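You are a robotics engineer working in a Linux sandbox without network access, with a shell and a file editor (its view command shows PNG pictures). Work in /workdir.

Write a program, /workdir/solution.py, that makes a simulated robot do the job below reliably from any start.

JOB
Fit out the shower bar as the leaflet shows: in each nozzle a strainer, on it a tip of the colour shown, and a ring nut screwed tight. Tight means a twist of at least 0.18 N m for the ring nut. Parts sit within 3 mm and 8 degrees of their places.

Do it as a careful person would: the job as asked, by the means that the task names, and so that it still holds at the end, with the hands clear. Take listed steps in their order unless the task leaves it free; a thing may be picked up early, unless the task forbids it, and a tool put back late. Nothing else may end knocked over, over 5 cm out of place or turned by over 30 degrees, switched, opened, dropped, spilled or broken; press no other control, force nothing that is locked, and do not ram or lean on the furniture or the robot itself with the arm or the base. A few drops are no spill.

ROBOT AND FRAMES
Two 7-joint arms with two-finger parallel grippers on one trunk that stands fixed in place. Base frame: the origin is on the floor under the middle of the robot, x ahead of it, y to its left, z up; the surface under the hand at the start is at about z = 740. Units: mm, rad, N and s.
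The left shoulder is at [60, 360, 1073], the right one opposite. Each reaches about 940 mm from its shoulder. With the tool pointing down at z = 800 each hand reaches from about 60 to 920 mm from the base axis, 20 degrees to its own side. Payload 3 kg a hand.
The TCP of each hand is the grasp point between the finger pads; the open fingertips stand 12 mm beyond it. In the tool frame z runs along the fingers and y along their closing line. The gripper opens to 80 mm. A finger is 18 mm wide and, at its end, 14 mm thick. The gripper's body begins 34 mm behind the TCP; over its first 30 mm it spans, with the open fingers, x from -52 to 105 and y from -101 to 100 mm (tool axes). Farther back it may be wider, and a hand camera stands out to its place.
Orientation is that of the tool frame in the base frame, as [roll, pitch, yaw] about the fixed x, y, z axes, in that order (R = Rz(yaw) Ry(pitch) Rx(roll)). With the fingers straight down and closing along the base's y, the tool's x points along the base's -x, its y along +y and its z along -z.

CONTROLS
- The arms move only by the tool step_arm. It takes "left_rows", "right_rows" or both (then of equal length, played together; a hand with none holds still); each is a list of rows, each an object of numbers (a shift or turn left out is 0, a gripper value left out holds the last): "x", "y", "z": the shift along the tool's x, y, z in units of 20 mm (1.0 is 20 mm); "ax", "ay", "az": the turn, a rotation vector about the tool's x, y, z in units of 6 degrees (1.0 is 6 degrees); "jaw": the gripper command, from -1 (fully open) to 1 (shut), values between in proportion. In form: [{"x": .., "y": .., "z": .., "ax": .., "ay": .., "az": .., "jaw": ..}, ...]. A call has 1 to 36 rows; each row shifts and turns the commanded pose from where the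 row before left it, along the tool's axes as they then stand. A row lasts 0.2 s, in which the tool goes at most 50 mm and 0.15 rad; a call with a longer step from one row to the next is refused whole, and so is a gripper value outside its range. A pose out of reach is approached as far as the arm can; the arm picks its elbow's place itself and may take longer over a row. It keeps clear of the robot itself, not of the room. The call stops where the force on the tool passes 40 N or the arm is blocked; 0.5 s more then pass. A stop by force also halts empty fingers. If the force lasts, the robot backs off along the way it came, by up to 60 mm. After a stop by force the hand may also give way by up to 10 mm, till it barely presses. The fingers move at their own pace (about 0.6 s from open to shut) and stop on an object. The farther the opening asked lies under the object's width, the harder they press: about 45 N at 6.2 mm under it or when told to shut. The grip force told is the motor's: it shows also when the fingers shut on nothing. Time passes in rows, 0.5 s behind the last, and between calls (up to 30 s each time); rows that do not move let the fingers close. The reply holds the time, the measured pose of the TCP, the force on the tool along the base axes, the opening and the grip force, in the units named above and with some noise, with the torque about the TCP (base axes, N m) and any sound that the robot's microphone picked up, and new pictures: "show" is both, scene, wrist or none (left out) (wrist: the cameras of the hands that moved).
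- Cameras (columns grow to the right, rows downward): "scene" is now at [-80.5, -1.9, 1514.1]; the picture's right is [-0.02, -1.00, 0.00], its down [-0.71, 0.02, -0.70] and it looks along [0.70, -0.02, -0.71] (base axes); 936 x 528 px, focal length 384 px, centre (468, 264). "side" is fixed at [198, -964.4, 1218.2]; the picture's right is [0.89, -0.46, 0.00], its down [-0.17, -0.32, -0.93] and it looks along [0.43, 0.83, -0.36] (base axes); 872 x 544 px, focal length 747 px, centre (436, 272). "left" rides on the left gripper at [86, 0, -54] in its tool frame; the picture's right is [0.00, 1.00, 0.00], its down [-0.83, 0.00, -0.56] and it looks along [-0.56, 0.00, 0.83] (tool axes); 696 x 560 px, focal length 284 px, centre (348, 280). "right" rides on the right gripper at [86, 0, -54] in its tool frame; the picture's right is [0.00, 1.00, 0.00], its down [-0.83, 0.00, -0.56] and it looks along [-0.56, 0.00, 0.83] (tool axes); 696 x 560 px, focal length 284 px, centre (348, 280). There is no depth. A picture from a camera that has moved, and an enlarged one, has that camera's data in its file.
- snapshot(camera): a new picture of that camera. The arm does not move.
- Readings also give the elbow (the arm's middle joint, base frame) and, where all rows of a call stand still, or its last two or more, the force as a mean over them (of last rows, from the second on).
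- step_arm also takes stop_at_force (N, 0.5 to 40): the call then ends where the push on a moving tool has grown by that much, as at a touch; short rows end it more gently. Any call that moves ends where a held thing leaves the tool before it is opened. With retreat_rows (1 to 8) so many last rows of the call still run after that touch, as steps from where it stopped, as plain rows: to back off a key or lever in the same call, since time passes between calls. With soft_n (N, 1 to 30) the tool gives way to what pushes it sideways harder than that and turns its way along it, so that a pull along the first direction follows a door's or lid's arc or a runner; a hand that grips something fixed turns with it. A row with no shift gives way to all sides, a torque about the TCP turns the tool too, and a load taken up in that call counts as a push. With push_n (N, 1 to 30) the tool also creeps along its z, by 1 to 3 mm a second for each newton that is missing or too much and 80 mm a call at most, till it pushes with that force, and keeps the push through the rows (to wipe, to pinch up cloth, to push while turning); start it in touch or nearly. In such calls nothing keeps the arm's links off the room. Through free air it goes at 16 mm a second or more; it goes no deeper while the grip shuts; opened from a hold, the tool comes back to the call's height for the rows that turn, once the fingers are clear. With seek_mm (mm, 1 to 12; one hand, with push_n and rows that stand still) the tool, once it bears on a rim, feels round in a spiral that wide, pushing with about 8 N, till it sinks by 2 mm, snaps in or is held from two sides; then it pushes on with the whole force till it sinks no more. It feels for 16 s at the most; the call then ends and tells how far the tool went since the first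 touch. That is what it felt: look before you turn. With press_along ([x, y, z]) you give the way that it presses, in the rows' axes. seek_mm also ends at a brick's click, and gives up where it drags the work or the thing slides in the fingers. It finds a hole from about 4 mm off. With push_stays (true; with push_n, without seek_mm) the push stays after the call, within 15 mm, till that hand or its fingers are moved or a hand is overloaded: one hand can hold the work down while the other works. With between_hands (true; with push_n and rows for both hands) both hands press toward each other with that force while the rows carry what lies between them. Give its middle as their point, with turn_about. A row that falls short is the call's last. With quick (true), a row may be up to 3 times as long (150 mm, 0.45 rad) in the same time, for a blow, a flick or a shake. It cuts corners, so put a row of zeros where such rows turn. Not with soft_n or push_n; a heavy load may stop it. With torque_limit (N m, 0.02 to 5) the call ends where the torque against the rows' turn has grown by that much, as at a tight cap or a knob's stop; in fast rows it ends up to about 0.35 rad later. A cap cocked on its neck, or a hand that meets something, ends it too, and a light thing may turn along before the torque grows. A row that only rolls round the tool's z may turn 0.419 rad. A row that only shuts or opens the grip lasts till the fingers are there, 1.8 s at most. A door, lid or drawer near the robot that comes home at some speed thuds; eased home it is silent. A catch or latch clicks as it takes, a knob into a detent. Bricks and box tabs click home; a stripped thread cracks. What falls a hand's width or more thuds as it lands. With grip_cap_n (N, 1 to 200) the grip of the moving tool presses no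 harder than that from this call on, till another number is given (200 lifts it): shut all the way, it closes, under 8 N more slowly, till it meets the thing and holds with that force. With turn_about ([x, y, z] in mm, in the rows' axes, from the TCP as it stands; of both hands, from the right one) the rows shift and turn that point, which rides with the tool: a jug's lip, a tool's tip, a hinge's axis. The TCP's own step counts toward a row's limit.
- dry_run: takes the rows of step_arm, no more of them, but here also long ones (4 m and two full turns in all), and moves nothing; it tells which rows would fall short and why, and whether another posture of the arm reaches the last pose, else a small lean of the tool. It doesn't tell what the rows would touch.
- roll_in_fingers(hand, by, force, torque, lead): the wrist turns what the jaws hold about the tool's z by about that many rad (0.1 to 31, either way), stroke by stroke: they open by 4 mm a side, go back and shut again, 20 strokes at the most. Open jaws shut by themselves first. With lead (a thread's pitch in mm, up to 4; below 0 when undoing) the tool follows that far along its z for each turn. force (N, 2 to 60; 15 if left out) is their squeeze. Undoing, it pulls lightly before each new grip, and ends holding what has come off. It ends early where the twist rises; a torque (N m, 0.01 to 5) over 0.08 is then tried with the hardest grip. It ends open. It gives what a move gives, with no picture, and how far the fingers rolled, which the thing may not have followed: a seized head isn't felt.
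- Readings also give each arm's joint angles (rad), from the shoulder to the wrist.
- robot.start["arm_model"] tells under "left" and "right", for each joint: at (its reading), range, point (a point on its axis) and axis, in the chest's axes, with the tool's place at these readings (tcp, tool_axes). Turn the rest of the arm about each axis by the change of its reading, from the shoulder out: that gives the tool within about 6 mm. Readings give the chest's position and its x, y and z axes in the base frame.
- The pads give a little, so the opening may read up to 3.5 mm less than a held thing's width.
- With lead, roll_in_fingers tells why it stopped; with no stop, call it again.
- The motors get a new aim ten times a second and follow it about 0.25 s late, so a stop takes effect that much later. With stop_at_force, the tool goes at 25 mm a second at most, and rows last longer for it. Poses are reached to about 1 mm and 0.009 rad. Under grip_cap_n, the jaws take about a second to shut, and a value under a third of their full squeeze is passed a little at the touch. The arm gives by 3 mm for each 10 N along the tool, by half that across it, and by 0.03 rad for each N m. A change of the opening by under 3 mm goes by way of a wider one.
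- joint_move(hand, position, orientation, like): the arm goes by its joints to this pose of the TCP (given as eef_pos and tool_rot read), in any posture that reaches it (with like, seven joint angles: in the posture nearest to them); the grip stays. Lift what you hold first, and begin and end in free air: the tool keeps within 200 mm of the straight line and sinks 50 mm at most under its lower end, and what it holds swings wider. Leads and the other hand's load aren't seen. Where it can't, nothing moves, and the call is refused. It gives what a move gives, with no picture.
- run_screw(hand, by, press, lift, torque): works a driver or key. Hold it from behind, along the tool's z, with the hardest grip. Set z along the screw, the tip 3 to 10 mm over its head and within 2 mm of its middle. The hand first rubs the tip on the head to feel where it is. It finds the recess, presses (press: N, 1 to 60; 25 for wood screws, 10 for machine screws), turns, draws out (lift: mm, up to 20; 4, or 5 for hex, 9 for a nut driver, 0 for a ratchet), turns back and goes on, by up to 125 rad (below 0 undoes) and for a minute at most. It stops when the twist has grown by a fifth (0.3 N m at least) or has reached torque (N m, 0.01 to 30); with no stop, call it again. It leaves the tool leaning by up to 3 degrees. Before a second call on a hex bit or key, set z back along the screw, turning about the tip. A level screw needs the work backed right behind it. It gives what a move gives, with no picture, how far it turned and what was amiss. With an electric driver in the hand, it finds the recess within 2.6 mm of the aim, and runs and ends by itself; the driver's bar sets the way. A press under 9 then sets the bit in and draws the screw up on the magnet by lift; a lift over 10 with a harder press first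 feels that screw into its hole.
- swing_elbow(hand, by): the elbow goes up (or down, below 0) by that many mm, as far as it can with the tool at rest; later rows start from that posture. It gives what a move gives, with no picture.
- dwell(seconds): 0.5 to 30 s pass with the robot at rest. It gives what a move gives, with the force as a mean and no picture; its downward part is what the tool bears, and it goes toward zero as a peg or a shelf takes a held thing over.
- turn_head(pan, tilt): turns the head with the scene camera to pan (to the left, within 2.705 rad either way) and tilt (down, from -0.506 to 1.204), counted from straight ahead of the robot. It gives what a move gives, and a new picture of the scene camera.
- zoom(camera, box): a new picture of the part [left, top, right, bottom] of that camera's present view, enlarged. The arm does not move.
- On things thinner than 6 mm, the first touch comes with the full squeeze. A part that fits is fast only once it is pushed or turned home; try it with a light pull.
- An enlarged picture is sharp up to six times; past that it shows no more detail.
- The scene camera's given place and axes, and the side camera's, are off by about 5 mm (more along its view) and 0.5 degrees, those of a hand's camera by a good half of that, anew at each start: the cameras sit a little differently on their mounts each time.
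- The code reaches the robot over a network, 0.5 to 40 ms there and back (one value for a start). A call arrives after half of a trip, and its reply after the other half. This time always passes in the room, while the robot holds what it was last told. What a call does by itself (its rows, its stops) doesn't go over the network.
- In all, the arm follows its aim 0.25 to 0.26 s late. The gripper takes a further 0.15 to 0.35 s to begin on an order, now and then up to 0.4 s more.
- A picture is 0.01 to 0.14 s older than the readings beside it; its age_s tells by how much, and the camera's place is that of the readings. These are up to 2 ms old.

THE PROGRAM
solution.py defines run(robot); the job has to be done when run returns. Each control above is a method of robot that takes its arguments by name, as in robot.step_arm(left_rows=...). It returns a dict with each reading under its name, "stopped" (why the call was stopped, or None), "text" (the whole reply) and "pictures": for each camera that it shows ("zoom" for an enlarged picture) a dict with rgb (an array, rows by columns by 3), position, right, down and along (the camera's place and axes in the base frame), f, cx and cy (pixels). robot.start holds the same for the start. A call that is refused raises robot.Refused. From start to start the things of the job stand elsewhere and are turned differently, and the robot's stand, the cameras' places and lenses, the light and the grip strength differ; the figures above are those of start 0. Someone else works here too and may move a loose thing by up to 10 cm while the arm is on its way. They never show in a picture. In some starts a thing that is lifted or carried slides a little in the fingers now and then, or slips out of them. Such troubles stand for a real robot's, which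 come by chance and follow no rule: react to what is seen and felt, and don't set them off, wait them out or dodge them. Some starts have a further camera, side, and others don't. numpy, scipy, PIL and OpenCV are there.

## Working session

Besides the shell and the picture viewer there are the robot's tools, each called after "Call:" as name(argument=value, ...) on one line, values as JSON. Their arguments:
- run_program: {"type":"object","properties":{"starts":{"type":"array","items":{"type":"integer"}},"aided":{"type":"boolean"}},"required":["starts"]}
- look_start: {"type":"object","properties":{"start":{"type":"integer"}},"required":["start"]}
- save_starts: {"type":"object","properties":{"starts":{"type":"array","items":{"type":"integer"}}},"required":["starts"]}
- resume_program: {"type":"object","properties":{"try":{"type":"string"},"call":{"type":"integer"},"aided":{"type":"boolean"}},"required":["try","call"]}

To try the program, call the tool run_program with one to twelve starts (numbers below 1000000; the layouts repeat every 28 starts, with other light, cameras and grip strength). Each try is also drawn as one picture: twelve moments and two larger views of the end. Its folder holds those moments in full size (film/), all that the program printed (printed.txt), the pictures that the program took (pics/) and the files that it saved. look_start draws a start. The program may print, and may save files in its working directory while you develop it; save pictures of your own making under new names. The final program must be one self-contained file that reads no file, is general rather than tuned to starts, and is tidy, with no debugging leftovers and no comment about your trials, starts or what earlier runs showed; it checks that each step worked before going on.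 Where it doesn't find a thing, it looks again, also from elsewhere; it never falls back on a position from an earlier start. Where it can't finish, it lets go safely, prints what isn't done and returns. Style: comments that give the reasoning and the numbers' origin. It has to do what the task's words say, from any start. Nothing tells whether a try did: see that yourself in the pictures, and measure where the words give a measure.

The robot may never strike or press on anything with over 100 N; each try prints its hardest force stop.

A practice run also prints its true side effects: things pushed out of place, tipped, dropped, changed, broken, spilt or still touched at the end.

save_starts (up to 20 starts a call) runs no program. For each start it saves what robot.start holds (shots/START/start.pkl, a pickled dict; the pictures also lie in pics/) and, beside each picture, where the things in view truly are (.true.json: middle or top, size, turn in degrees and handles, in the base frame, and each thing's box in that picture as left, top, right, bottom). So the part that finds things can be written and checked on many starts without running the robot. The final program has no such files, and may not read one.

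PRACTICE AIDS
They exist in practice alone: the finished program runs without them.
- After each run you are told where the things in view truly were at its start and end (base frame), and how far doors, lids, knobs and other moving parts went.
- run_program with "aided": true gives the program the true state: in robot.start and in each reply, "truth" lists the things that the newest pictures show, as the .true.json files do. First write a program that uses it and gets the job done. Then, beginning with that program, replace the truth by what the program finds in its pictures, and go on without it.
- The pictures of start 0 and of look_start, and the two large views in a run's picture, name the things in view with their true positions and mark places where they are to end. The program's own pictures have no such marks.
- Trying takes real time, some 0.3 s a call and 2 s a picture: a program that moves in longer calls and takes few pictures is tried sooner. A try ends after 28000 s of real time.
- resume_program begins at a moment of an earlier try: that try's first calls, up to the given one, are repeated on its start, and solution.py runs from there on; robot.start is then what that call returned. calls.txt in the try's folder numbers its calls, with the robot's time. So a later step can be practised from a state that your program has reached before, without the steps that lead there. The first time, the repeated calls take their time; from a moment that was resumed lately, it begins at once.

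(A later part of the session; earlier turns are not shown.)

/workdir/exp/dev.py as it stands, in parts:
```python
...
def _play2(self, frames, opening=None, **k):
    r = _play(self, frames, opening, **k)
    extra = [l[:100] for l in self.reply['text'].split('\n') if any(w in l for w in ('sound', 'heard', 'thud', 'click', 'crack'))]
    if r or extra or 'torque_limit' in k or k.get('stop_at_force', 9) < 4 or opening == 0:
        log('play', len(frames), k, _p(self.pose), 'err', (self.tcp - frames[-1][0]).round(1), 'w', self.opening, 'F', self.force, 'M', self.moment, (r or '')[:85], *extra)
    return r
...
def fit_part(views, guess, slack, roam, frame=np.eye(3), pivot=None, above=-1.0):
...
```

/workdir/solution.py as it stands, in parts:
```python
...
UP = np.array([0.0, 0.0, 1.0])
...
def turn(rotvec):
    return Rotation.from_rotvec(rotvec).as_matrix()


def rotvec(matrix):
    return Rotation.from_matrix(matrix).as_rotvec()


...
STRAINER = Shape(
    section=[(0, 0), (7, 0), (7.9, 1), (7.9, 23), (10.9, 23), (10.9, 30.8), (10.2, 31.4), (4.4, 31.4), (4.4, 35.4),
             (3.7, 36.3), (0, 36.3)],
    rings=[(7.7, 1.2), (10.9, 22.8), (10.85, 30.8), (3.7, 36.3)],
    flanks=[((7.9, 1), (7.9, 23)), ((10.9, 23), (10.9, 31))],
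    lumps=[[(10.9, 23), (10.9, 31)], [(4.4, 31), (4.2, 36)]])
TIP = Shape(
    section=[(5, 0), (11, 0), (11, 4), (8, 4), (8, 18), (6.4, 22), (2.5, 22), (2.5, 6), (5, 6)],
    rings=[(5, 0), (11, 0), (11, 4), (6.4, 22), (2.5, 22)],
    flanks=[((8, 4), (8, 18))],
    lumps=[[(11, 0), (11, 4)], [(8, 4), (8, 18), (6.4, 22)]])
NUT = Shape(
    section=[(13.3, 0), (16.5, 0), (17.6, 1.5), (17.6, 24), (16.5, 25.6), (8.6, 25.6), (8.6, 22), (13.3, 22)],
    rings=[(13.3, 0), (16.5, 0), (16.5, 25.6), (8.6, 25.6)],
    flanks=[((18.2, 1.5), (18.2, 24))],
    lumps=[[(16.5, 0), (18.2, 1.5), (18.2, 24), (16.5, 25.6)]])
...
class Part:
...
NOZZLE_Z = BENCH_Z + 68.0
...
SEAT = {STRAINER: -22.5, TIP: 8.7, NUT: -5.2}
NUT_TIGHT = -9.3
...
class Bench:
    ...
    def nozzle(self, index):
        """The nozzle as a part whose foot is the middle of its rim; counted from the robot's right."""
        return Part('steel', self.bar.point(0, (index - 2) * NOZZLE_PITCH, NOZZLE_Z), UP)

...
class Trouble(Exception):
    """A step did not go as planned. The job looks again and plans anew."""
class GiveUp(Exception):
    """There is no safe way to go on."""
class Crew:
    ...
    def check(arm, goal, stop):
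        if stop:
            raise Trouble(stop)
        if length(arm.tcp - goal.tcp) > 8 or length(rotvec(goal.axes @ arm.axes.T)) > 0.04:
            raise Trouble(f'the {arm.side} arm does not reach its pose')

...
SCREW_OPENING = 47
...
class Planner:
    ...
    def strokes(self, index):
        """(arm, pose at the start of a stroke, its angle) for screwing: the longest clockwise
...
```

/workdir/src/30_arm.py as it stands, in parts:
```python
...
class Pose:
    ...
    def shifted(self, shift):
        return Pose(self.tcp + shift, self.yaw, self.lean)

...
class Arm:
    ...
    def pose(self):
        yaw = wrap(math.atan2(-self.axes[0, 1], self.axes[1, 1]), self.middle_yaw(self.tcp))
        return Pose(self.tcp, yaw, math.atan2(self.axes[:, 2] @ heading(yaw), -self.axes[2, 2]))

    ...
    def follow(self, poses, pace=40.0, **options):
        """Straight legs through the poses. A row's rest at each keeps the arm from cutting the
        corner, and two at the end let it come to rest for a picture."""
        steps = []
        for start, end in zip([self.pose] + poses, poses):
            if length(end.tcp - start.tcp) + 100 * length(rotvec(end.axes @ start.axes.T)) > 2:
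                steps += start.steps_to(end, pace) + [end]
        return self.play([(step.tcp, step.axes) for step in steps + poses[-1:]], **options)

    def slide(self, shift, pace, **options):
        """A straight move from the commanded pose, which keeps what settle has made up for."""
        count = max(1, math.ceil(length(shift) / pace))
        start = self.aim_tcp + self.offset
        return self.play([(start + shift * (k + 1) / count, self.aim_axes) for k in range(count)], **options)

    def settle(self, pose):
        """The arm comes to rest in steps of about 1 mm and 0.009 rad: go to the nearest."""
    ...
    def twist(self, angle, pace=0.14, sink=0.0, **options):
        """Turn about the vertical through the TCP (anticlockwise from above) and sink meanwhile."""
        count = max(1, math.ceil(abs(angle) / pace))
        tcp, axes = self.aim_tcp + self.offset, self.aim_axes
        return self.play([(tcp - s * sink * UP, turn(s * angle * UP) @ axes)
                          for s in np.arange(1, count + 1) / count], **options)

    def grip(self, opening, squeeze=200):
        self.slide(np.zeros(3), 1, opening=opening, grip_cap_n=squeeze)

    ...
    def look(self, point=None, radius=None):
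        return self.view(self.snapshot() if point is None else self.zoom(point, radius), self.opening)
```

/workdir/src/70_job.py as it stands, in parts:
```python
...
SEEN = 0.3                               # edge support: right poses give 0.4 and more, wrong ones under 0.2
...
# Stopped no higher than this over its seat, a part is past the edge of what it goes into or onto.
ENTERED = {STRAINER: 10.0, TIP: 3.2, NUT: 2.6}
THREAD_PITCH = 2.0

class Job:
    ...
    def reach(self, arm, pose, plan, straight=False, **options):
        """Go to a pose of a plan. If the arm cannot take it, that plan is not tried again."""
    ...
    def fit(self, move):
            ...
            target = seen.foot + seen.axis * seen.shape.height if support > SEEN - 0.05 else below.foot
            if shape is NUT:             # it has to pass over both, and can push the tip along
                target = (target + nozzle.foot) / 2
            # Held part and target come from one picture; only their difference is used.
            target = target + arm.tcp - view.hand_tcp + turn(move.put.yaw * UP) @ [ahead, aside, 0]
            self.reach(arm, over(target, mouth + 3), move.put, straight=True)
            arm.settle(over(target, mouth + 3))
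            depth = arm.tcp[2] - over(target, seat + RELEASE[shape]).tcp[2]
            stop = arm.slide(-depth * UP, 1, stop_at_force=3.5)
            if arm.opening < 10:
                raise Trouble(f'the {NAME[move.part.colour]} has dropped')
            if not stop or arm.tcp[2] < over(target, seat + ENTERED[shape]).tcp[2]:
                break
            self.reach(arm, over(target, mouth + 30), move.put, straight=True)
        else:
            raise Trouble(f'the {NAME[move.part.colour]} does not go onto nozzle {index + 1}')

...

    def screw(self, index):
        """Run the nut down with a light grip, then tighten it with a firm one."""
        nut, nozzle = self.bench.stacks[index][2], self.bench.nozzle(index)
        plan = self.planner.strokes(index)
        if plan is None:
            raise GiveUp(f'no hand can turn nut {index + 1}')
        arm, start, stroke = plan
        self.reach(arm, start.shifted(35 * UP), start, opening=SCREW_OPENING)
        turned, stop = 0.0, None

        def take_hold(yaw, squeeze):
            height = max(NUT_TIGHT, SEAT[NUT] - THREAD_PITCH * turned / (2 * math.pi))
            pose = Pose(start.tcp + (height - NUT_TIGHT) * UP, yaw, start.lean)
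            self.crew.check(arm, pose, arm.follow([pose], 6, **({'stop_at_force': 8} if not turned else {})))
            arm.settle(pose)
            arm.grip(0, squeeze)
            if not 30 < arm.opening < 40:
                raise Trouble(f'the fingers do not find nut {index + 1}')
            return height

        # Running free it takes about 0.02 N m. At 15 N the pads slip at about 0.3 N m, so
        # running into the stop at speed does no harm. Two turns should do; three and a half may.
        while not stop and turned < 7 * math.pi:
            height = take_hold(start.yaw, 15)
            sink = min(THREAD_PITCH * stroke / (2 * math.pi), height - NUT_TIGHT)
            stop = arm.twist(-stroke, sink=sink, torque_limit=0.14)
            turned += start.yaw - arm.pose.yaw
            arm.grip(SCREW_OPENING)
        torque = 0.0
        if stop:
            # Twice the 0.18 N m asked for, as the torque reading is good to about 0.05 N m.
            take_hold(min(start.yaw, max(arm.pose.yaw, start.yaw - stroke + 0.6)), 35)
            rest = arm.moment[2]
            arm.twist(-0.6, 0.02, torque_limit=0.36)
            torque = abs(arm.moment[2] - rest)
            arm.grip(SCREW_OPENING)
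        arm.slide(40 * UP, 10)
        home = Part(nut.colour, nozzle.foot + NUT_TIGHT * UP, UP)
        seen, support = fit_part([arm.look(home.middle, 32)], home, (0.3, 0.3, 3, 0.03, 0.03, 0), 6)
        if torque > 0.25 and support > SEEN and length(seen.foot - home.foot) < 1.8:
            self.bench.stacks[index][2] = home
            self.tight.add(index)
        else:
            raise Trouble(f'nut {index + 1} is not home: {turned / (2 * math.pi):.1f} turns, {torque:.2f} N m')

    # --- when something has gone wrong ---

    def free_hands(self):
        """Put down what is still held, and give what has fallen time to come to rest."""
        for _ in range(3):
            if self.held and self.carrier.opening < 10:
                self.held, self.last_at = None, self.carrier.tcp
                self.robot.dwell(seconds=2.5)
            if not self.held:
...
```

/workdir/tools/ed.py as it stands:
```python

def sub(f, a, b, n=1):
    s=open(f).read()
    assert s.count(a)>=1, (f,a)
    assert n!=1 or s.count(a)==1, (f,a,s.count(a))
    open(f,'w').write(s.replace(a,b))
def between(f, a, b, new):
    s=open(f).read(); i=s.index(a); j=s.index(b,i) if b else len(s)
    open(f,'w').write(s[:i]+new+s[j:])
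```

View /workdir/tmp/a.jpg

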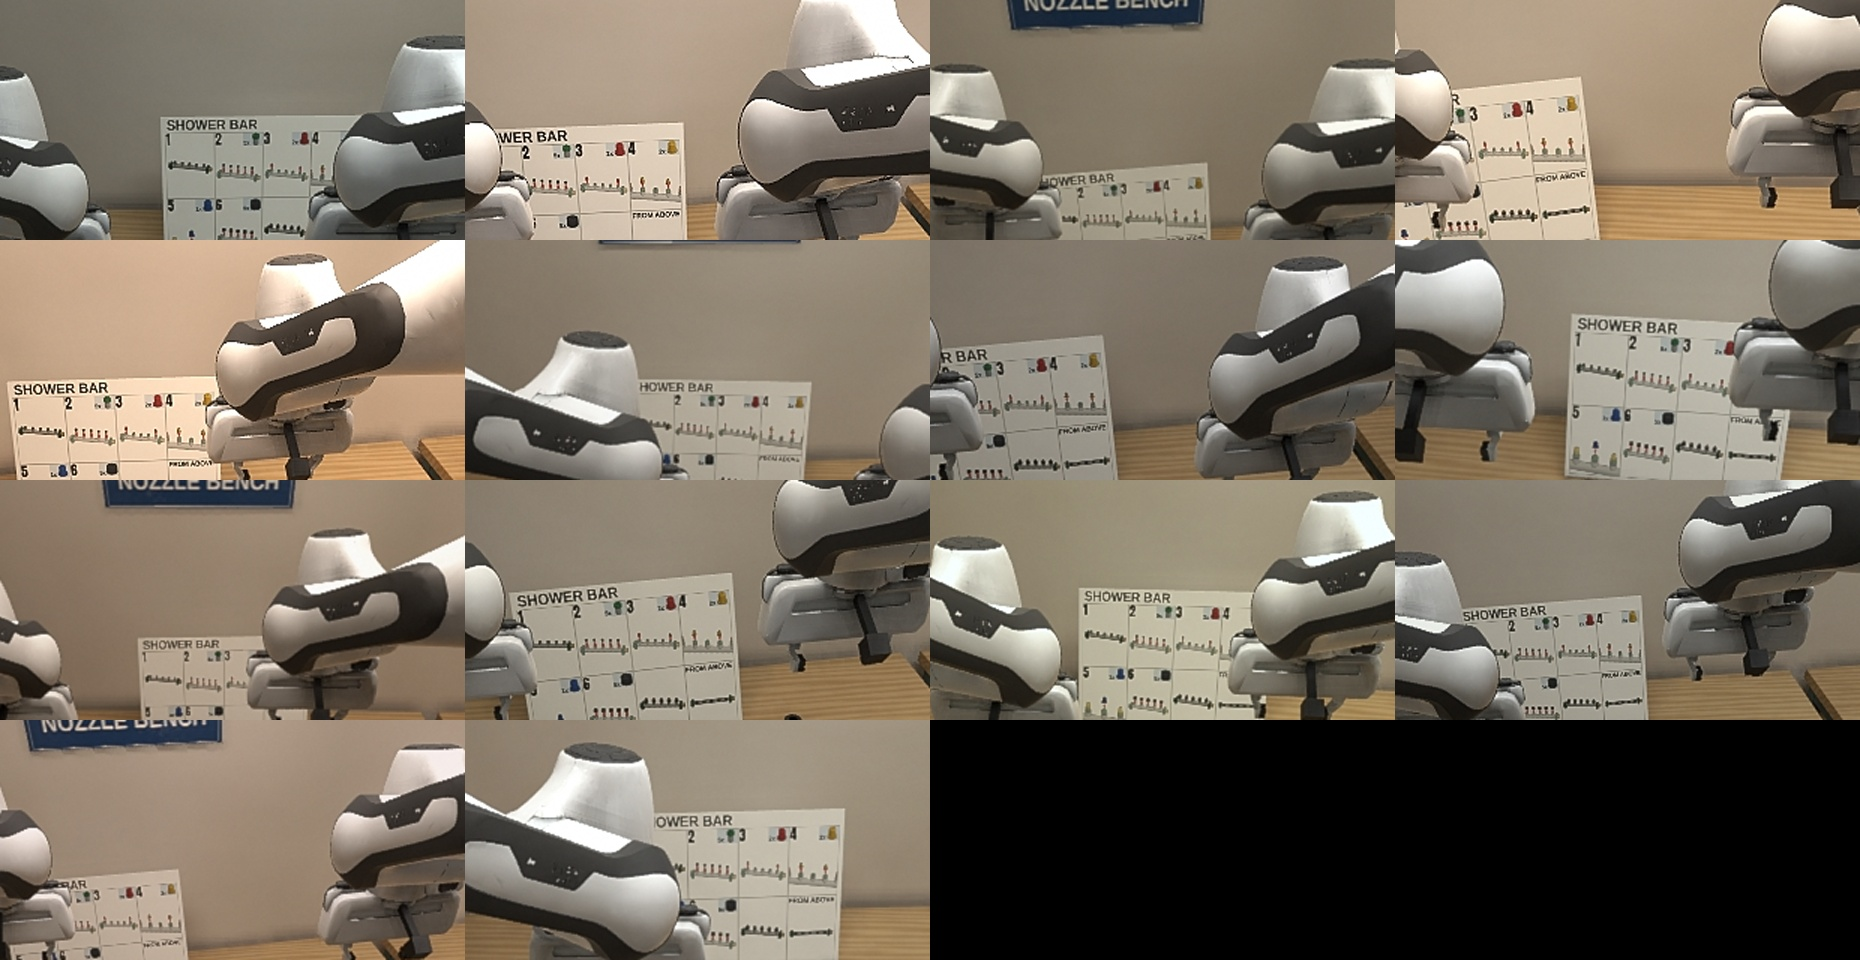

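```bash
cd /workdir && cat > tmp/edit1.py <<'E'
exec(open('tools/ed.py').read())
J='src/70_job.py'; A='src/30_arm.py'
between(J,'    def screw(self, index):','    # --- when something has gone wrong ---','''    def screw(self, index):
        """Run the nut down with a light grip, tighten it with a firm one, and see that it is home."""
        stack, home = self.bench.stacks[index], Part('black', self.bench.nozzle(index).foot + NUT_TIGHT * UP, UP)
        nut, plan = stack[2], self.planner.strokes(index)
        if plan is None:
            raise GiveUp(f'no hand can turn nut {index + 1}')
        arm, start, stroke = plan

        def round_nut(yaw):
            return Pose(start.tcp + (nut.foot[2] - home.foot[2]) * UP, yaw, start.lean)

        def height_after(angle):
            return np.clip(nut.foot[2] + THREAD_PITCH * angle / (2 * math.pi), home.foot[2], NOZZLE_Z + SEAT[NUT])

        def turn_nut(yaw, angle, squeeze, **options):
            """One stroke that follows the thread. Returns whether the torque ended it."""
            self.crew.check(arm, round_nut(yaw), arm.follow([round_nut(yaw)], 6))
            arm.settle(round_nut(yaw))
            arm.grip(0, squeeze)
            if not 30 < arm.opening < 40:
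                raise Trouble(f'the fingers do not find nut {index + 1}')
            stop = arm.twist(angle, sink=nut.foot[2] - height_after(angle), **options)
            nut.foot[2] = height_after(arm.pose.yaw - yaw)
            arm.grip(SCREW_OPENING)
            return 'torque' in (stop or '')

        def lower_hand():
            self.reach(arm, start.shifted(35 * UP), start, opening=SCREW_OPENING)
            self.crew.check(arm, round_nut(start.yaw), arm.follow([round_nut(start.yaw)], 6, stop_at_force=8))

        lower_hand()
        # Running free the nut takes about 0.02 N m. At 15 N the pads slip at about 0.3 N m, so
        # running into the stop at speed does no harm. Two turns should do; three and a half may.
        firm = False
        for _ in range(math.ceil(7 * math.pi / stroke) + 1):
            if turn_nut(start.yaw, -stroke, 15, torque_limit=0.14):
                # Twice the 0.18 N m asked for, as the torque reading is good to about 0.05 N m.
                firm = turn_nut(min(start.yaw, max(arm.pose.yaw, start.yaw - stroke + 0.6)), -0.6, 35,
                                pace=0.02, torque_limit=0.38)
                if firm:
                    break
        arm.slide(40 * UP, 10)
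        seen, support = fit_part([arm.look(home.middle, 32)], home, (0.3, 0.3, 3, 0.03, 0.03, 0), 6)
        nut.foot[2] = seen.foot[2] if support > SEEN else nut.foot[2]
        if firm and nut.foot[2] < home.foot[2] + 1.8:
            stack[2] = home
            self.tight.add(index)
            return
        # Cocked, or never caught by the thread: undo it, to be lifted off and put on anew.
        lower_hand()
        for _ in range(math.ceil(5 * math.pi / stroke)):
            turn_nut(start.yaw - stroke, stroke, 35, torque_limit=0.7)
        arm.slide(40 * UP, 10)
        self.bench.loose.append(stack.pop())
        raise Trouble(f'nut {index + 1} did not screw home')

''')
sub(J,"""ENTERED = {STRAINER: 10.0, TIP: 3.2, NUT: 2.6}
""","""ENTERED = {STRAINER: 14.0, TIP: 3.2, NUT: 2.6}
# The push (N) at which it is stopped. The nut needs enough for the nozzle's chamfer to guide it.
PUSH = {STRAINER: 4.0, TIP: 4.0, NUT: 8.0}
""")
sub(J,"stop = arm.slide(-depth * UP, 1, stop_at_force=3.5)","stop = arm.slide(-depth * UP, 1, stop_at_force=PUSH[shape])")
sub(A,'''        corner, and two at the end let it come to rest for a picture."""
        steps = []
''','''        corner, and two at the end let it come to rest for a picture."""
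        # Long turns and stops of the other arm shift the commanded pose unseen, while the measured
        # one is off by a mm: halfway between the two is the best guess.
        self.aim_tcp = (self.aim_tcp + self.tcp - self.offset) / 2
        self.aim_axes = turn(rotvec(self.axes @ self.aim_axes.T) / 2) @ self.aim_axes
        steps = []
''')
sub('exp/dev.py',"k.get('stop_at_force', 9) < 4","k.get('stop_at_force', 9) in (2.5, 4.0, 8.0)")
E
python3 tmp/edit1.py && cat src/*.py exp/dev.py > solution.py && python3 -c "import solution" && rm -f log.txt
```

```text
(no output)
```

Call:
run_program(starts=[2,3,4,7,9,12], aided=true)

```text
start 2: the program ran to its end; ended at 867 s after 504 calls; force stops 0; side effects: none; picture: runs/014_start2/film.png
truly, at the start (base frame, mm): nozzle strainer middle [776.0, 202.0, 758.0], turned -45.0 degrees; nozzle tip middle [540.0, 180.0, 751.0], turned -32.0 degrees; nozzle strainer middle [722.0, 168.0, 758.0], turned 45.0 degrees; nozzle tip middle [565.0, -136.0, 751.0], turned 68.0 degrees; nozzle strainer middle [623.0, 321.0, 758.0], turned 172.0 degrees; nozzle tip middle [663.0, -349.0, 751.0], turned -44.0 degrees; nozzle strainer middle [680.0, -163.0, 758.0], turned -14.0 degrees; nozzle tip middle [617.0, -67.0, 751.0], turned -114.0 degrees; nozzle strainer middle [628.0, 29.0, 758.0], turned -176.0 degrees; nozzle tip middle [747.0, -147.0, 751.0], turned 2.0 degrees; ring nut middle [714.0, -45.0, 753.0], turned 93.0 degrees; ring nut middle [776.0, -345.0, 753.0], turned 164.0 degrees; ring nut middle [577.0, -6.0, 753.0], turned 12.0 degrees; ring nut middle [715.0, -434.0, 753.0], turned 161.0 degrees; ring nut middle [612.0, -209.0, 753.0], turned -108.0 degrees; strainer holder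 middle [660.0, 165.0, 747.0], turned -90.0 degrees
truly, at the end (base frame, mm): nozzle strainer middle [770.0, 1.0, 804.0], turned -61.0 degrees; nozzle tip middle [771.0, 70.0, 828.0], turned -33.0 degrees; nozzle strainer middle [770.0, -69.0, 804.0], turned 22.0 degrees; nozzle tip middle [770.0, -139.0, 828.0], turned 52.0 degrees; nozzle strainer middle [770.0, 70.0, 804.0], turned 156.0 degrees; nozzle tip middle [771.0, -69.0, 828.0], turned -30.0 degrees; nozzle strainer middle [771.0, -210.0, 804.0], turned -14.0 degrees; nozzle tip middle [770.0, 1.0, 828.0], turned -123.0 degrees; nozzle strainer middle [770.0, -139.0, 804.0], turned 169.0 degrees; nozzle tip middle [770.0, -210.0, 828.0], turned -13.0 degrees; ring nut middle [770.0, 0.0, 812.0], turned 78.0 degrees; ring nut middle [770.0, -140.0, 812.0], turned -151.0 degrees; ring nut middle [770.0, 70.0, 812.0], turned -2.0 degrees; ring nut middle [770.0, -210.0, 812.0], turned 176.0 degrees; ring nut middle [770.0, -70.0, 812.0], turned -110.0 degrees; strainer holder middle [660.0, 165.0, 747.0], turned -90.0 degrees
867 The shower bar is fitted out.

start 3: the program ran to its end; ended at 987 s after 589 calls; force stops 0; side effects: none; picture: runs/014_start3/film.png
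truly, at the start (base frame, mm): nozzle strainer middle [643.0, 94.0, 758.0], turned 105.0 degrees; nozzle tip middle [702.0, 190.0, 751.0], turned 148.0 degrees; nozzle strainer middle [738.0, 246.0, 758.0], turned 130.0 degrees; nozzle tip middle [723.0, 75.0, 751.0], turned 121.0 degrees; nozzle strainer middle [526.0, 231.0, 758.0], turned 61.0 degrees; nozzle tip middle [537.0, -206.0, 751.0], turned -153.0 degrees; nozzle strainer middle [512.0, 128.0, 758.0], turned -159.0 degrees; nozzle tip middle [626.0, 154.0, 751.0], turned 143.0 degrees; nozzle strainer middle [742.0, 584.0, 758.0], turned 65.0 degrees; nozzle tip middle [588.0, 244.0, 751.0], turned 5.0 degrees; ring nut middle [643.0, -10.0, 753.0], turned 24.0 degrees; ring nut middle [662.0, -120.0, 753.0], turned 159.0 degrees; ring nut middle [773.0, -281.0, 753.0], turned 28.0 degrees; ring nut middle [838.0, -134.0, 753.0], turned 71.0 degrees; ring nut middle [514.0, -68.0, 753.0], turned 145.0 degrees; strainer holder middle [660.0, 365.0, 747.0], turned -90.0 degrees
truly, at the end (base frame, mm): nozzle strainer middle [770.0, 60.0, 804.0], turned 100.0 degrees; nozzle tip middle [770.0, -10.0, 828.0], turned 132.0 degrees; nozzle strainer middle [770.0, -10.0, 804.0], turned 116.0 degrees; nozzle tip middle [770.0, 60.0, 828.0], turned 122.0 degrees; nozzle strainer middle [769.0, 200.0, 804.0], turned 60.0 degrees; nozzle tip middle [770.0, 131.0, 828.0], turned -144.0 degrees; nozzle strainer middle [770.0, 130.0, 804.0], turned -148.0 degrees; nozzle tip middle [769.0, 200.0, 828.0], turned 142.0 degrees; nozzle strainer middle [771.0, 270.0, 804.0], turned 49.0 degrees; nozzle tip middle [770.0, 270.0, 828.0], turned 19.0 degrees; ring nut middle [770.0, 270.0, 812.0], turned 41.0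 degrees; ring nut middle [770.0, 130.0, 812.0], turned 159.0 degrees; ring nut middle [770.0, -10.0, 812.0], turned 44.0 degrees; ring nut middle [770.0, 60.0, 812.0], turned 93.0 degrees; ring nut middle [770.0, 200.0, 812.0], turned 177.0 degrees; strainer holder middle [660.0, 365.0, 747.0], turned -90.0 degrees
758 the right hand finds no place to look from
987 The shower bar is fitted out.

start 4: the program ran to its end; ended at 991 s after 578 calls; force stops 0; side effects: none; picture: runs/014_start4/film.png
truly, at the start (base frame, mm): nozzle strainer middle [600.0, 239.0, 758.0], turned -69.0 degrees; nozzle tip middle [542.0, -426.0, 751.0], turned 33.0 degrees; nozzle strainer middle [676.0, -16.0, 758.0], turned 2.0 degrees; nozzle tip middle [756.0, 277.0, 751.0], turned 151.0 degrees; nozzle strainer middle [806.0, 171.0, 758.0], turned 169.0 degrees; nozzle tip middle [546.0, -24.0, 751.0], turned 140.0 degrees; nozzle strainer middle [556.0, 244.0, 758.0], turned -169.0 degrees; nozzle tip middle [736.0, -35.0, 751.0], turned -139.0 degrees; nozzle strainer middle [736.0, -188.0, 758.0], turned 45.0 degrees; nozzle tip middle [520.0, -176.0, 751.0], turned -38.0 degrees; ring nut middle [605.0, 10.0, 753.0], turned 122.0 degrees; ring nut middle [643.0, -281.0, 753.0], turned 36.0 degrees; ring nut middle [947.0, -316.0, 753.0], turned -109.0 degrees; ring nut middle [655.0, -514.0, 753.0], turned 24.0 degrees; ring nut middle [546.0, -248.0, 753.0], turned 180.0 degrees; strainer holder middle [660.0, 165.0, 747.0], turned -90.0 degrees
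truly, at the end (base frame, mm): nozzle strainer middle [770.0, 0.0, 804.0], turned -83.0 degrees; nozzle tip middle [770.0, -209.0, 828.0], turned 63.0 degrees; nozzle strainer middle [771.0, -140.0, 804.0], turned -13.0 degrees; nozzle tip middle [770.0, 0.0, 828.0], turned 120.0 degrees; nozzle tip middle [771.0, -70.0, 828.0], turned 123.0 degrees; nozzle strainer middle [770.0, 71.0, 804.0], turned -170.0 degrees; nozzle tip middle [771.0, -140.0, 828.0], turned -171.0 degrees; nozzle strainer middle [770.0, -209.0, 804.0], turned 45.0 degrees; nozzle tip middle [771.0, 71.0, 828.0], turned -24.0 degrees; ring nut middle [770.0, 70.0, 812.0], turned 107.0 degrees; ring nut middle [770.0, -140.0, 812.0], turned 39.0 degrees; ring nut middle [770.0, 0.0, 812.0], turned -115.0 degrees; ring nut middle [770.0, -210.0, 812.0], turned 54.0 degrees; ring nut middle [770.0, -70.0, 812.0], turned 165.0 degrees; strainer holder middle [660.0, 165.0, 747.0], turned -90.0 degrees
991 The shower bar is fitted out.

start 7: the program ran to its end; ended at 1058 s after 676 calls; force stops 0; side effects: none; picture: runs/014_start7/film.png
truly, at the start (base frame, mm): nozzle strainer middle [690.0, 244.0, 758.0], turned -92.0 degrees; nozzle tip middle [546.0, 88.0, 751.0], turned 98.0 degrees; nozzle strainer middle [740.0, 14.0, 758.0], turned 30.0 degrees; nozzle tip middle [736.0, -43.0, 751.0], turned 161.0 degrees; nozzle strainer middle [803.0, 218.0, 758.0], turned 24.0 degrees; nozzle tip middle [537.0, 29.0, 751.0], turned -46.0 degrees; nozzle strainer middle [691.0, 300.0, 758.0], turned -105.0 degrees; nozzle tip middle [537.0, -95.0, 751.0], turned 79.0 degrees; nozzle strainer middle [575.0, 270.0, 758.0], turned -28.0 degrees; nozzle tip middle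 [546.0, 162.0, 751.0], turned -173.0 degrees; ring nut middle [662.0, -177.0, 753.0], turned -55.0 degrees; ring nut middle [664.0, -45.0, 753.0], turned -146.0 degrees; ring nut middle [608.0, -248.0, 753.0], turned -39.0 degrees; ring nut middle [822.0, -37.0, 753.0], turned -53.0 degrees; ring nut middle [695.0, -115.0, 753.0], turned -162.0 degrees; strainer holder middle [665.0, 117.0, 747.0], turned -96.0 degrees
truly, at the end (base frame, mm): nozzle strainer middle [770.0, -70.0, 804.0], turned -24.0 degrees; nozzle tip middle [771.0, -210.0, 828.0], turned 67.0 degrees; nozzle strainer middle [771.0, -210.0, 804.0], turned 0.0 degrees; nozzle tip middle [771.0, 0.0, 828.0], turned 170.0 degrees; nozzle strainer middle [771.0, -140.0, 804.0], turned 20.0 degrees; nozzle tip middle [770.0, -70.0, 828.0], turned -84.0 degrees; nozzle strainer middle [770.0, 69.0, 804.0], turned -122.0 degrees; nozzle tip middle [771.0, -140.0, 828.0], turned 63.0 degrees; nozzle strainer middle [771.0, 0.0, 804.0], turned -43.0 degrees; nozzle tip middle [770.0, 69.0, 828.0], turned -175.0 degrees; ring nut middle [770.0, -140.0, 812.0], turned -53.0 degrees; ring nut middle [770.0, 70.0, 812.0], turned -146.0 degrees; ring nut middle [770.0, -210.0, 812.0], turned -69.0 degrees; ring nut middle [770.0, -70.0, 812.0], turned -67.0 degrees; ring nut middle [770.0, 0.0, 812.0], turned -174.0 degrees
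548 stopped in row 7 (right hand): the held thing left the tool; the commanded pose is now the measured one
1058 The shower bar is fitted out.

start 9: the program ran to its end; ended at 1058 s after 465 calls; force stops 0; side effects: none; picture: runs/014_start9/film.png
truly, at the start (base frame, mm): nozzle strainer middle [577.0, -134.0, 758.0], turned 144.0 degrees; nozzle tip middle [501.0, -45.0, 751.0], turned -99.0 degrees; nozzle strainer middle [602.0, -61.0, 758.0], turned 25.0 degrees; nozzle tip middle [680.0, -160.0, 751.0], turned -28.0 degrees; nozzle strainer middle [562.0, 124.0, 758.0], turned 65.0 degrees; nozzle tip middle [742.0, 10.0, 751.0], turned 149.0 degrees; nozzle strainer middle [728.0, 158.0, 758.0], turned -136.0 degrees; nozzle tip middle [611.0, -316.0, 751.0], turned -117.0 degrees; nozzle strainer middle [821.0, 20.0, 758.0], turned 45.0 degrees; nozzle tip middle [721.0, -188.0, 751.0], turned 167.0 degrees; ring nut middle [703.0, -60.0, 753.0], turned 25.0 degrees; ring nut middle [884.0, -423.0, 753.0], turned -13.0 degrees; ring nut middle [811.0, -190.0, 753.0], turned -115.0 degrees; ring nut middle [634.0, -252.0, 753.0], turned 58.0 degrees; ring nut middle [747.0, -575.0, 753.0], turned -88.0 degrees; strainer holder middle [660.0, 115.0, 747.0], turned -90.0 degrees
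truly, at the end (base frame, mm): nozzle strainer middle [577.0, -134.0, 758.0], turned 144.0 degrees; nozzle tip middle [501.0, -45.0, 751.0], turned -99.0 degrees; nozzle strainer middle [602.0, -61.0, 758.0], turned 25.0 degrees; nozzle tip middle [680.0, -160.0, 751.0], turned -28.0 degrees; nozzle strainer middle [562.0, 124.0, 758.0], turned 65.0 degrees; nozzle tip middle [430.0, 0.0, 751.0], turned 154.0 degrees; nozzle strainer middle [728.0, 158.0, 758.0], turned -136.0 degrees; nozzle tip middle [611.0, -316.0, 751.0], turned -117.0 degrees; nozzle strainer middle [429.0, 91.0, 758.0], turned 48.0 degrees; nozzle tip middle [551.0, 31.0, 751.0], turned 168.0 degrees; ring nut middle [703.0, -60.0, 753.0], turned 25.0 degrees; ring nut middle [884.0, -423.0, 753.0], turned -13.0 degrees; ring nut middle [856.0, -261.0, 753.0], turned -114.0 degrees; ring nut middle [634.0, -252.0, 753.0], turned 58.0 degrees; ring nut middle [747.0, -575.0, 753.0], turned -88.0 degrees
finds no place to look from
566 the right hand finds no place to look from
576 the right hand finds no place to look from
586 the right hand finds no place to look from
596 the right hand finds no place to look from
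606 the right hand finds no place to look from
616 the right hand finds no place to look from
626 the right hand finds no place to look from
636 the right hand finds no place to look from
647 the right hand finds no place to look from
657 the right hand finds no place to look from
667 the right hand finds no place to look from
676 the right hand finds no place to look from
686 the right hand finds no place to look from
696 the right hand finds no place to look from
706 the right hand finds no place to look from
716 the right hand finds no place to look from
726 the right hand finds no place to look from
736 the right hand finds no place to look from
745 the right hand finds no place to look from
755 the right hand finds no place to look from
765 the right hand finds no place to look from
775 the right hand finds no place to look from
785 the right hand finds no place to look from
795 the right hand finds no place to look from
805 the right hand finds no place to look from
815 the right hand finds no place to look from
825 the right hand finds no place to look from
835 the right hand finds no place to look from
845 the right hand finds no place to look from
854 the right hand finds no place to look from
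864 the right hand finds no place to look from
874 the right hand finds no place to look from
884 the right hand finds no place to look from
894 the right hand finds no place to look from
904 the right hand finds no place to look from
914 the right hand finds no place to look from
924 the right hand finds no place to look from
934 the right hand finds no place to look from
944 the right hand finds no place to look from
954 the right hand finds no place to look from
964 the right hand finds no place to look from
974 the right hand finds no place to look from
984 the right hand finds no place to look from
994 the right hand finds no place to look from
1004 the right hand finds no place to look from
1014 the right hand finds no place to look from
1024 the right hand finds no place to look from
1034 the right hand finds no place to look from
1044 the right hand finds no place to look from
1054 the right hand finds no place to look from
1058 Not done (nozzles from the right): no strainer on nozzle 1, no strainer on nozzle 2, no strainer on nozzle 3,

start 12: the program ran to its end; ended at 993 s after 584 calls; force stops 0; side effects: none; picture: runs/014_start12/film.png
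truly, at the start (base frame, mm): nozzle strainer middle [785.0, 45.0, 758.0], turned -101.0 degrees; nozzle tip middle [662.0, 15.0, 751.0], turned 128.0 degrees; nozzle strainer middle [814.0, 151.0, 758.0], turned -62.0 degrees; nozzle tip middle [889.0, 94.0, 751.0], turned 86.0 degrees; nozzle strainer middle [725.0, -2.0, 758.0], turned -171.0 degrees; nozzle tip middle [610.0, -119.0, 751.0], turned 175.0 degrees; nozzle strainer middle [670.0, -141.0, 758.0], turned 120.0 degrees; nozzle tip middle [636.0, -53.0, 751.0], turned 48.0 degrees; nozzle strainer middle [631.0, -238.0, 758.0], turned 8.0 degrees; nozzle tip middle [754.0, -142.0, 751.0], turned 163.0 degrees; ring nut middle [896.0, -71.0, 753.0], turned 146.0 degrees; ring nut middle [676.0, -397.0, 753.0], turned 98.0 degrees; ring nut middle [834.0, -432.0, 753.0], turned -15.0 degrees; ring nut middle [742.0, -383.0, 753.0], turned 176.0 degrees; ring nut middle [708.0, -303.0, 753.0], turned 85.0 degrees; strainer holder middle [710.0, 165.0, 747.0], turned -90.0 degrees
truly, at the end (base frame, mm): nozzle strainer middle [820.0, 1.0, 804.0], turned -135.0 degrees; nozzle tip middle [820.0, 70.0, 828.0], turned 142.0 degrees; nozzle tip middle [820.0, 1.0, 828.0], turned 73.0 degrees; nozzle strainer middle [821.0, -70.0, 804.0], turned 173.0 degrees; nozzle tip middle [820.0, -70.0, 828.0], turned 152.0 degrees; nozzle strainer middle [821.0, -140.0, 804.0], turned 120.0 degrees; nozzle tip middle [820.0, -140.0, 828.0], turned 32.0 degrees; nozzle strainer middle [820.0, -210.0, 804.0], turned 8.0 degrees; nozzle tip middle [821.0, -210.0, 828.0], turned 177.0 degrees; ring nut middle [820.0, 70.0, 812.0], turned 155.0 degrees; ring nut middle [820.0, -70.0, 812.0], turned 70.0 degrees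; ring nut middle [820.0, -210.0, 812.0], turned -13.0 degrees; ring nut middle [820.0, -140.0, 812.0], turned 177.0 degrees; ring nut middle [820.0, 0.0, 812.0], turned 13.0 degrees; strainer holder middle [710.0, 165.0, 747.0], turned -90.0 degrees
502 stopped in row 11 (right hand): the held thing left the tool; the commanded pose is now the measured one
993 The shower bar is fitted out.
```

```bash
cd /workdir; grep -v " route " runs/014_start9/log.txt | cut -c1-200 | head -75
```

```text
  25.2  cal right [ 2.7  -1.38 -0.03] [ 0.06 -0.04  0.21] [ 8.16  4.96 -1.04] -1.52 n 14 med 0.088 max 0.4 off [0.   0.   1.04] bias [-0.   -0.83 -0.7 ]
  50.0  cal left [0.22 0.68 3.78] [ 0.32  0.16 -0.14] [-0.35  1.13 -0.47] 0.1 n 15 med 0.053 max 0.21 off [ 0.47 -1.13  0.47] bias [-0.4   0.48 -0.4 ]
  50.0  update + green[820.  19.]/4 green[728. 155.]/4 green[601. -63.]/3 green[ 577. -136.]/3 green[562. 122.]/3 red[ 719. -189.]/4 red[501. -48.]/3 yellow[ 678. -162.]/3 yellow[ 610. -316.]/3 blue[7
  50.0  bar Fixture(centre=array([ 770.16, -121.04,  740.  ]), angle=np.float64(-0.0003594456799676307)) leaflet Fixture(centre=array([ 892.16, -116.  ,  740.  ]), angle=np.float64(0.02617993877991494
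  50.0  search
  69.3   update + black[ 814. -193.]/21 -
  69.3  examine green [820.9  19.4 740. ] t0.0
  77.5   #1 examine green [821.1  19.  739.2] t0.2 d [ 0.26 -0.41 -0.77] s 0.53 truth [-0.2  1.1  0.6] t0
  77.5   any_pose green [821.1  19.  739.2] t0.2 [ 0. -0.  1.] s 0.53
  77.5  examine red [ 719.  -188.3  740. ] t0.0
  92.2   #2 examine red [ 721.  -189.   739.7] t0.1 d [ 1.93 -0.75 -0.31] s 0.66 truth [0.  1.  0.3] t0
  92.2   any_pose red [ 721.  -189.   739.7] t0.1 [0. 0. 1.] s 0.66
  92.2  examine blue [741.1   9.1 740. ] t0.0
 107.3   #3 examine blue [742.3   8.4 739.9] t0.1 d [ 1.2  -0.73 -0.05] s 0.69 truth [-0.3  1.6  0.1] t0
 107.3   any_pose blue [742.3   8.4 740. ] t0.1 [ 0. -0.  1.] s 0.69
 107.3  examine black [ 814.  -193.3  740. ] t0.0
 122.8   #4 examine black [ 811.5 -191.4  739.9] t0.4 d [-2.52  1.97 -0.14] s 0.49 truth [-0.4  1.4  0.3] t0
 122.8   any_pose black [ 811.5 -191.4  739.9] t0.5 [-0.01 -0.    1.  ] s 0.49
 122.8  fetch Move(11.4 left green [821.1  19.  739.2] t0.2 pick [824.3  18.7 773.6] y-3 l16 op 30 put None noz None)
 140.8   #5 fetch green [820.3  21.  739.2] t0.2 d [-0.81  2.06  0.  ] s 0.09 truth [ 0.7 -1.   0.6] t0
 146.3   play 1 {'grip_cap_n': 20} [824.2  19.1 773.5] y-3 l16 err [ 0.8  0.4 -0.1] w 21.0 F [-0.7  0.7  0. ] M [-0.01  0.03  0.  ] 
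 146.3   #6 fetch green [815.8  21.9 739.1] t1.2 d [-5.37  2.94 -0.08] s 0.02 truth [ 5.1 -1.5  0.7] t0
 147.8  put_down
 152.4   #7 check_grip green [430.9  91.7 763.9] t0.6 d [ 0.23 -0.34  0.44] s 0.51 truth [-0.7  1.3 -0. ] t0
 156.9   play 9 {'stop_at_force': 2.5} [432.8  90.8 773.7] y-0 l15 err [0.7 0.5 0.8] w 20.8 F [ 0.5  0.6 -0.1] M [-0.01  0.   -0.01] stopped in row 9 (left hand): the force on the tool changed by as m
 156.9   let_go
 159.3  fetch Move(9.5 right red [ 721.  -189.   739.7] t0.1 pick [ 721.  -189.   759.7] y180 l0 op 36 put None noz None)
 173.4   #8 fetch red [ 723.  -183.5  739.7] t0.1 d [ 2.07  5.52 -0.01] s 0.09 truth [-2.1 -4.5  0.3] t0
 180.2   play 1 {'grip_cap_n': 20} [ 721.  -189.3  760.1] y180 l-0 err [-1.   0.7  0.5] w 15.0 F [-0.6  0.2 -0.7] M [-0.03 -0.01  0.05] 
 180.2   #9 fetch red [ 721.4 -191.6  739.7] t0.9 d [ 0.45 -2.59  0.  ] s 0.06 truth [-0.6  2.7  0.3] t0
 181.7  put_down
 185.7   #10 check_grip red [549.7  29.8 766.5] t0.8 d [-0.2  -0.24  0.24] s 0.53 truth [0.2 1.2 0.5] t0
 190.3   play 9 {'stop_at_force': 2.5} [551.1  30.  760.1] y180 l-0 err [-0.4  0.1  0.9] w 15.0 F [-0.1 -0.7  0.9] M [ 0.03  0.02 -0.01] stopped in row 9 (right hand): the force on the tool changed by
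 190.3   let_go
 193.1  fetch Move(18.0 left blue [742.3   8.4 740. ] t0.1 pick [734.5   7.  760. ] y10 l12 op 30 put None noz None)
 213.0   #11 fetch blue [742.4   8.6 740. ] t0.1 d [0.13 0.24 0.02] s 0.61 truth [-0.5  1.4  0. ] t0
 220.3   play 1 {'grip_cap_n': 20} [734.4   6.2 760. ] y10 l12 err [-0.2 -0.8  0. ] w 14.7 F [-0.7 -0.4 -0.1] M [0.   0.   0.03] 
 220.3   #12 fetch blue [742.8   7.6 740. ] t0.0 d [ 0.48 -0.81  0.  ] s 0.46 truth [-0.8  0.4  0. ] t0
 222.9  put_down
 227.1   #13 check_grip blue [430.3   0.  763. ] t0.0 d [ 0.22  0.05 -0.05] s 0.56 truth [-0.2  1.1 -0. ] t0
 231.0   play 9 {'stop_at_force': 2.5} [421.6  -3.  760.5] y15 l12 err [ 0.  -1.   1.2] w 14.7 F [-0.2  0.3  0.3] M [-0.01  0.    0.  ] stopped in row 9 (left hand): the force on the tool changed by a
 231.0   let_go
 233.4  fetch Move(8.1 right black [ 811.5 -191.4  739.9] t0.5 pick [ 814.2 -191.2  762.9] y4 l-0 op 43 put None noz None)
 240.9   play 16 {} [434.6 315.7 987.7] y3 l3 err [ -5.4 -84.3 -32.3] w 28.8 F [-0.1  0.7  0.5] M [-0.04  0.   -0.01] stopped in row 14 (left hand): the arm was blocked; the commanded pose is now the 
 240.9  PRINT stopped in row 14 (left hand): the arm was blocked; the commanded pose is now the measured one
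 240.9  free_hands
 240.9  fetch Move(8.1 right black [ 811.5 -191.4  739.9] t0.5 pick [ 814.2 -191.2  762.9] y4 l-0 op 43 put None noz None)
 247.0   play 5 {} [434.8 321.3 988.8] y2 l2 err [ -5.2 -78.7 -31.2] w 28.8 F [ 0.  -0.8 -0.3] M [-0.04  0.    0.02] stopped in row 2 (left hand): the arm was blocked; the commanded pose is now the me
 247.0  PRINT stopped in row 2 (left hand): the arm was blocked; the commanded pose is now the measured one
 247.0  free_hands
 247.0  fetch Move(8.3 right black [ 811.5 -191.4  739.9] t0.5 pick [ 811.3 -191.4  765.6] y-2 l-0 op 43 put None noz None)
 252.4   play 5 {} [ 437.7  353.9 1002.7] y1 l2 err [ -2.3 -46.1 -17.3] w 28.8 F [-0.4  0.   0.3] M [ 0.02 -0.04 -0.03] stopped in row 3 (left hand): the arm was blocked; the commanded pose is now the
 252.4  PRINT stopped in row 3 (left hand): the arm was blocked; the commanded pose is now the measured one
 252.4  free_hands
 252.4  fetch Move(8.3 right black [ 811.5 -191.4  739.9] t0.5 pick [ 811.3 -191.4  765.6] y-2 l-0 op 43 put None noz None)
 258.4   play 4 {} [ 437.2  360.6 1003.4] y1 l1 err [ -2.8 -39.4 -16.6] w 28.8 F [ 0.1  0.  -1.2] M [-0.01  0.   -0.01] stopped in row 2 (left hand): the arm was blocked (forearm on something outside)
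 258.4  PRINT stopped in row 2 (left hand): the arm was blocked (forearm on something outside); the commanded pose is now the measured one
 258.4  free_hands
 258.4  fetch Move(9.2 right black [ 811.5 -191.4  739.9] t0.5 pick [ 812.8 -191.5  765.3] y-5 l-5 op 43 put None noz None)
 270.1   #14 fetch black [ 803.6 -196.4  739.9] t0.5 d [-7.92 -5.03 -0.  ] s 0.10 truth [ 52.5 -64.6   0.3] t0
 270.1   #15 fetch black [ 802.5 -196.   765.4] t179.5 d [-0.96  0.47 -0.02] s 0.12 truth [ 53.4 -65.1   0.4] t0
 276.8   play 1 {'grip_cap_n': 20} [ 812.7 -191.4  765.5] y-6 l-5 err [-0.1  0.1  0.2] w 0.4 F [0.9 0.  0.5] M [0.04 0.02 0.  ] 
 277.9  PRINT the fingers got no hold of a ring nut
 277.9  free_hands
 277.9  examine black [ 811.5 -191.4  739.9] t0.5
 287.0   #16 examine black [ 809.1 -186.4  738.5] t1.0 d [-2.47  4.93 -1.33] s 0.04 truth [ 46.9 -74.4   1.7] t0
 287.0  PRINT the right hand finds no place to look from
 287.0  free_hands
 287.0  examine black [ 811.5 -191.4  739.9] t0.5
 296.9   #17 examine black [ 810.1 -187.5  737.4] t1.9 d [-1.4   3.83 -2.42] s 0.04 truth [ 46.2 -73.7   2.8] t0
 296.9  PRINT the right hand finds no place to look from
 296.9  free_hands
 296.9  examine black [ 811.5 -191.4  739.9] t0.5
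 306.8   #18 examine black [ 809.4 -187.2  738.1] t0.4 d [-2.19  4.2  -1.73] s 0.04 truth [ 46.7 -73.8   2.1] t0
 306.8  PRINT the right hand finds no place to look from
```

```bash
cd /workdir && for s in 2 3 4 7 12; do echo == $s; grep -E "PRINT|examine|search|put_down|real" runs/014_start$s/log.txt | cut -c1-110; done
```

```text
== 2
  51.0  examine red [ 745.9 -148.5  740. ] t0.0
  64.9   #1 examine red [ 746.1 -147.6  740.7] t0.1 d [0.16 0.81 0.74] s 0.65 truth [ 0.9  0.7 -0.7] t0
  88.1  put_down
 866.6  PRINT The shower bar is fitted out.
 866.6  real 1426 cpu 42
== 3
  49.7  examine green [738.5 246.7 740. ] t0.0
  57.8   #1 examine green [736.8 246.3 739.9] t0.4 d [-1.61 -0.37 -0.08] s 0.55 truth [ 1.1 -0.2 -0.1] t0
  57.8  examine yellow [721.   75.7 740. ] t0.0
  68.8   #2 examine yellow [722.   74.8 739.9] t0.1 d [ 1.02 -0.91 -0.09] s 0.73 truth [1.  0.2 0.1] t0
  93.5  put_down
 125.8  put_down
 744.5   examine black [510.9 -68.1 740. ] t0.0
 758.2    #84 examine black [509.1 -70.4 752.4] t2.1 d [-1.85 -2.36 12.35] s 0.01 truth [ 53.8 -30.2 -12.1] t0
 758.2  PRINT the right hand finds no place to look from
 986.8  PRINT The shower bar is fitted out.
 986.8  real 1607 cpu 38
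== 4
  50.0  search
  64.0  examine green [ 736.9 -187.4  740. ] t0.0
  74.5   #1 examine green [ 736.6 -187.   739.9] t0.3 d [-0.33  0.44 -0.12] s 0.52 truth [-0.6 -1.  -0. ] t0
  74.5  examine yellow [740.8 -34.7 740. ] t0.0
  84.7   #2 examine yellow [737.1 -34.2 739.5] t0.0 d [-3.66  0.47 -0.5 ] s 0.70 truth [-1.1 -0.8  0.5] t0
  84.7  examine black [ 948.  -316.5  740. ] t0.0
  95.2   #3 examine black [ 947.5 -316.3  739.9] t0.4 d [-0.48  0.27 -0.06] s 0.61 truth [-0.6  0.2  0.3] t0
 117.5  put_down
 150.7  put_down
 190.2  put_down
 991.0  PRINT The shower bar is fitted out.
 991.0  real 1740 cpu 38
== 7
  50.1  search
  58.0  examine green [741.6  14.7 740. ] t0.0
  69.9   #1 examine green [740.7  15.3 739.6] t0.5 d [-0.88  0.59 -0.38] s 0.58 truth [-0.7 -1.1  0.2] t0
  69.9  examine yellow [735.6 -42.9 740. ] t0.0
  84.2   #2 examine yellow [736.6 -42.4 740. ] t0.2 d [1.01 0.54 0.05] s 0.68 truth [-0.6 -0.6 -0. ] t0
  84.2  examine black [831.6 -36.7 740. ] t0.0
  94.2   #3 examine black [825.4 -35.9 738.4] t2.5 d [-6.28  0.77 -1.62] s 0.15 truth [-3.9 -1.   1.8] t0
 124.8  put_down
 152.0  put_down
 184.5  put_down
 465.1   examine blue [536.3  29.9 740. ] t0.0
 477.8    #64 examine blue [530.8  32.9 740.6] t1.9 d [-5.53  2.93  0.63] s -0.00 truth [ 35.8 -57.9  -0.6] t0
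 496.4  put_down
 548.5  PRINT stopped in row 7 (right hand): the held thing left the tool; the commanded pose is now the measu
 548.5  search
1057.9  PRINT The shower bar is fitted out.
1057.9  real 1843 cpu 42
== 12
  51.7  examine green [786.1  44.5 740. ] t0.0
  58.9   #1 examine green [784.1  44.5 739.9] t0.3 d [-1.94 -0.04 -0.06] s 0.57 truth [ 0.8  0.6 -0.1] t0
  58.9  examine yellow [887.8  92.8 740. ] t0.0
  67.4   #2 examine yellow [888.5  93.7 739.8] t0.2 d [ 0.7   0.85 -0.23] s 0.58 truth [0.5 0.3 0.2] t0
  67.4  examine black [896.5 -71.3 740. ] t0.0
  79.5   #3 examine black [894.8 -72.1 740. ] t0.5 d [-1.74 -0.71 -0.01] s 0.50 truth [1.2 0.9 0.2] t0
 100.9  put_down
 130.9  put_down
 501.6  PRINT stopped in row 11 (right hand): the held thing left the tool; the commanded pose is now the meas
 501.6  search
 736.2   examine black [ 700.4 -325.7  740. ] t0.0
 746.6    #89 examine black [ 699.9 -318.3  739.1] t2.4 d [-0.48  7.4  -0.92] s 0.04 truth [ 7.8 15.8  1.1] t0
 993.4  PRINT The shower bar is fitted out.
 993.4  real 1752 cpu 41
```

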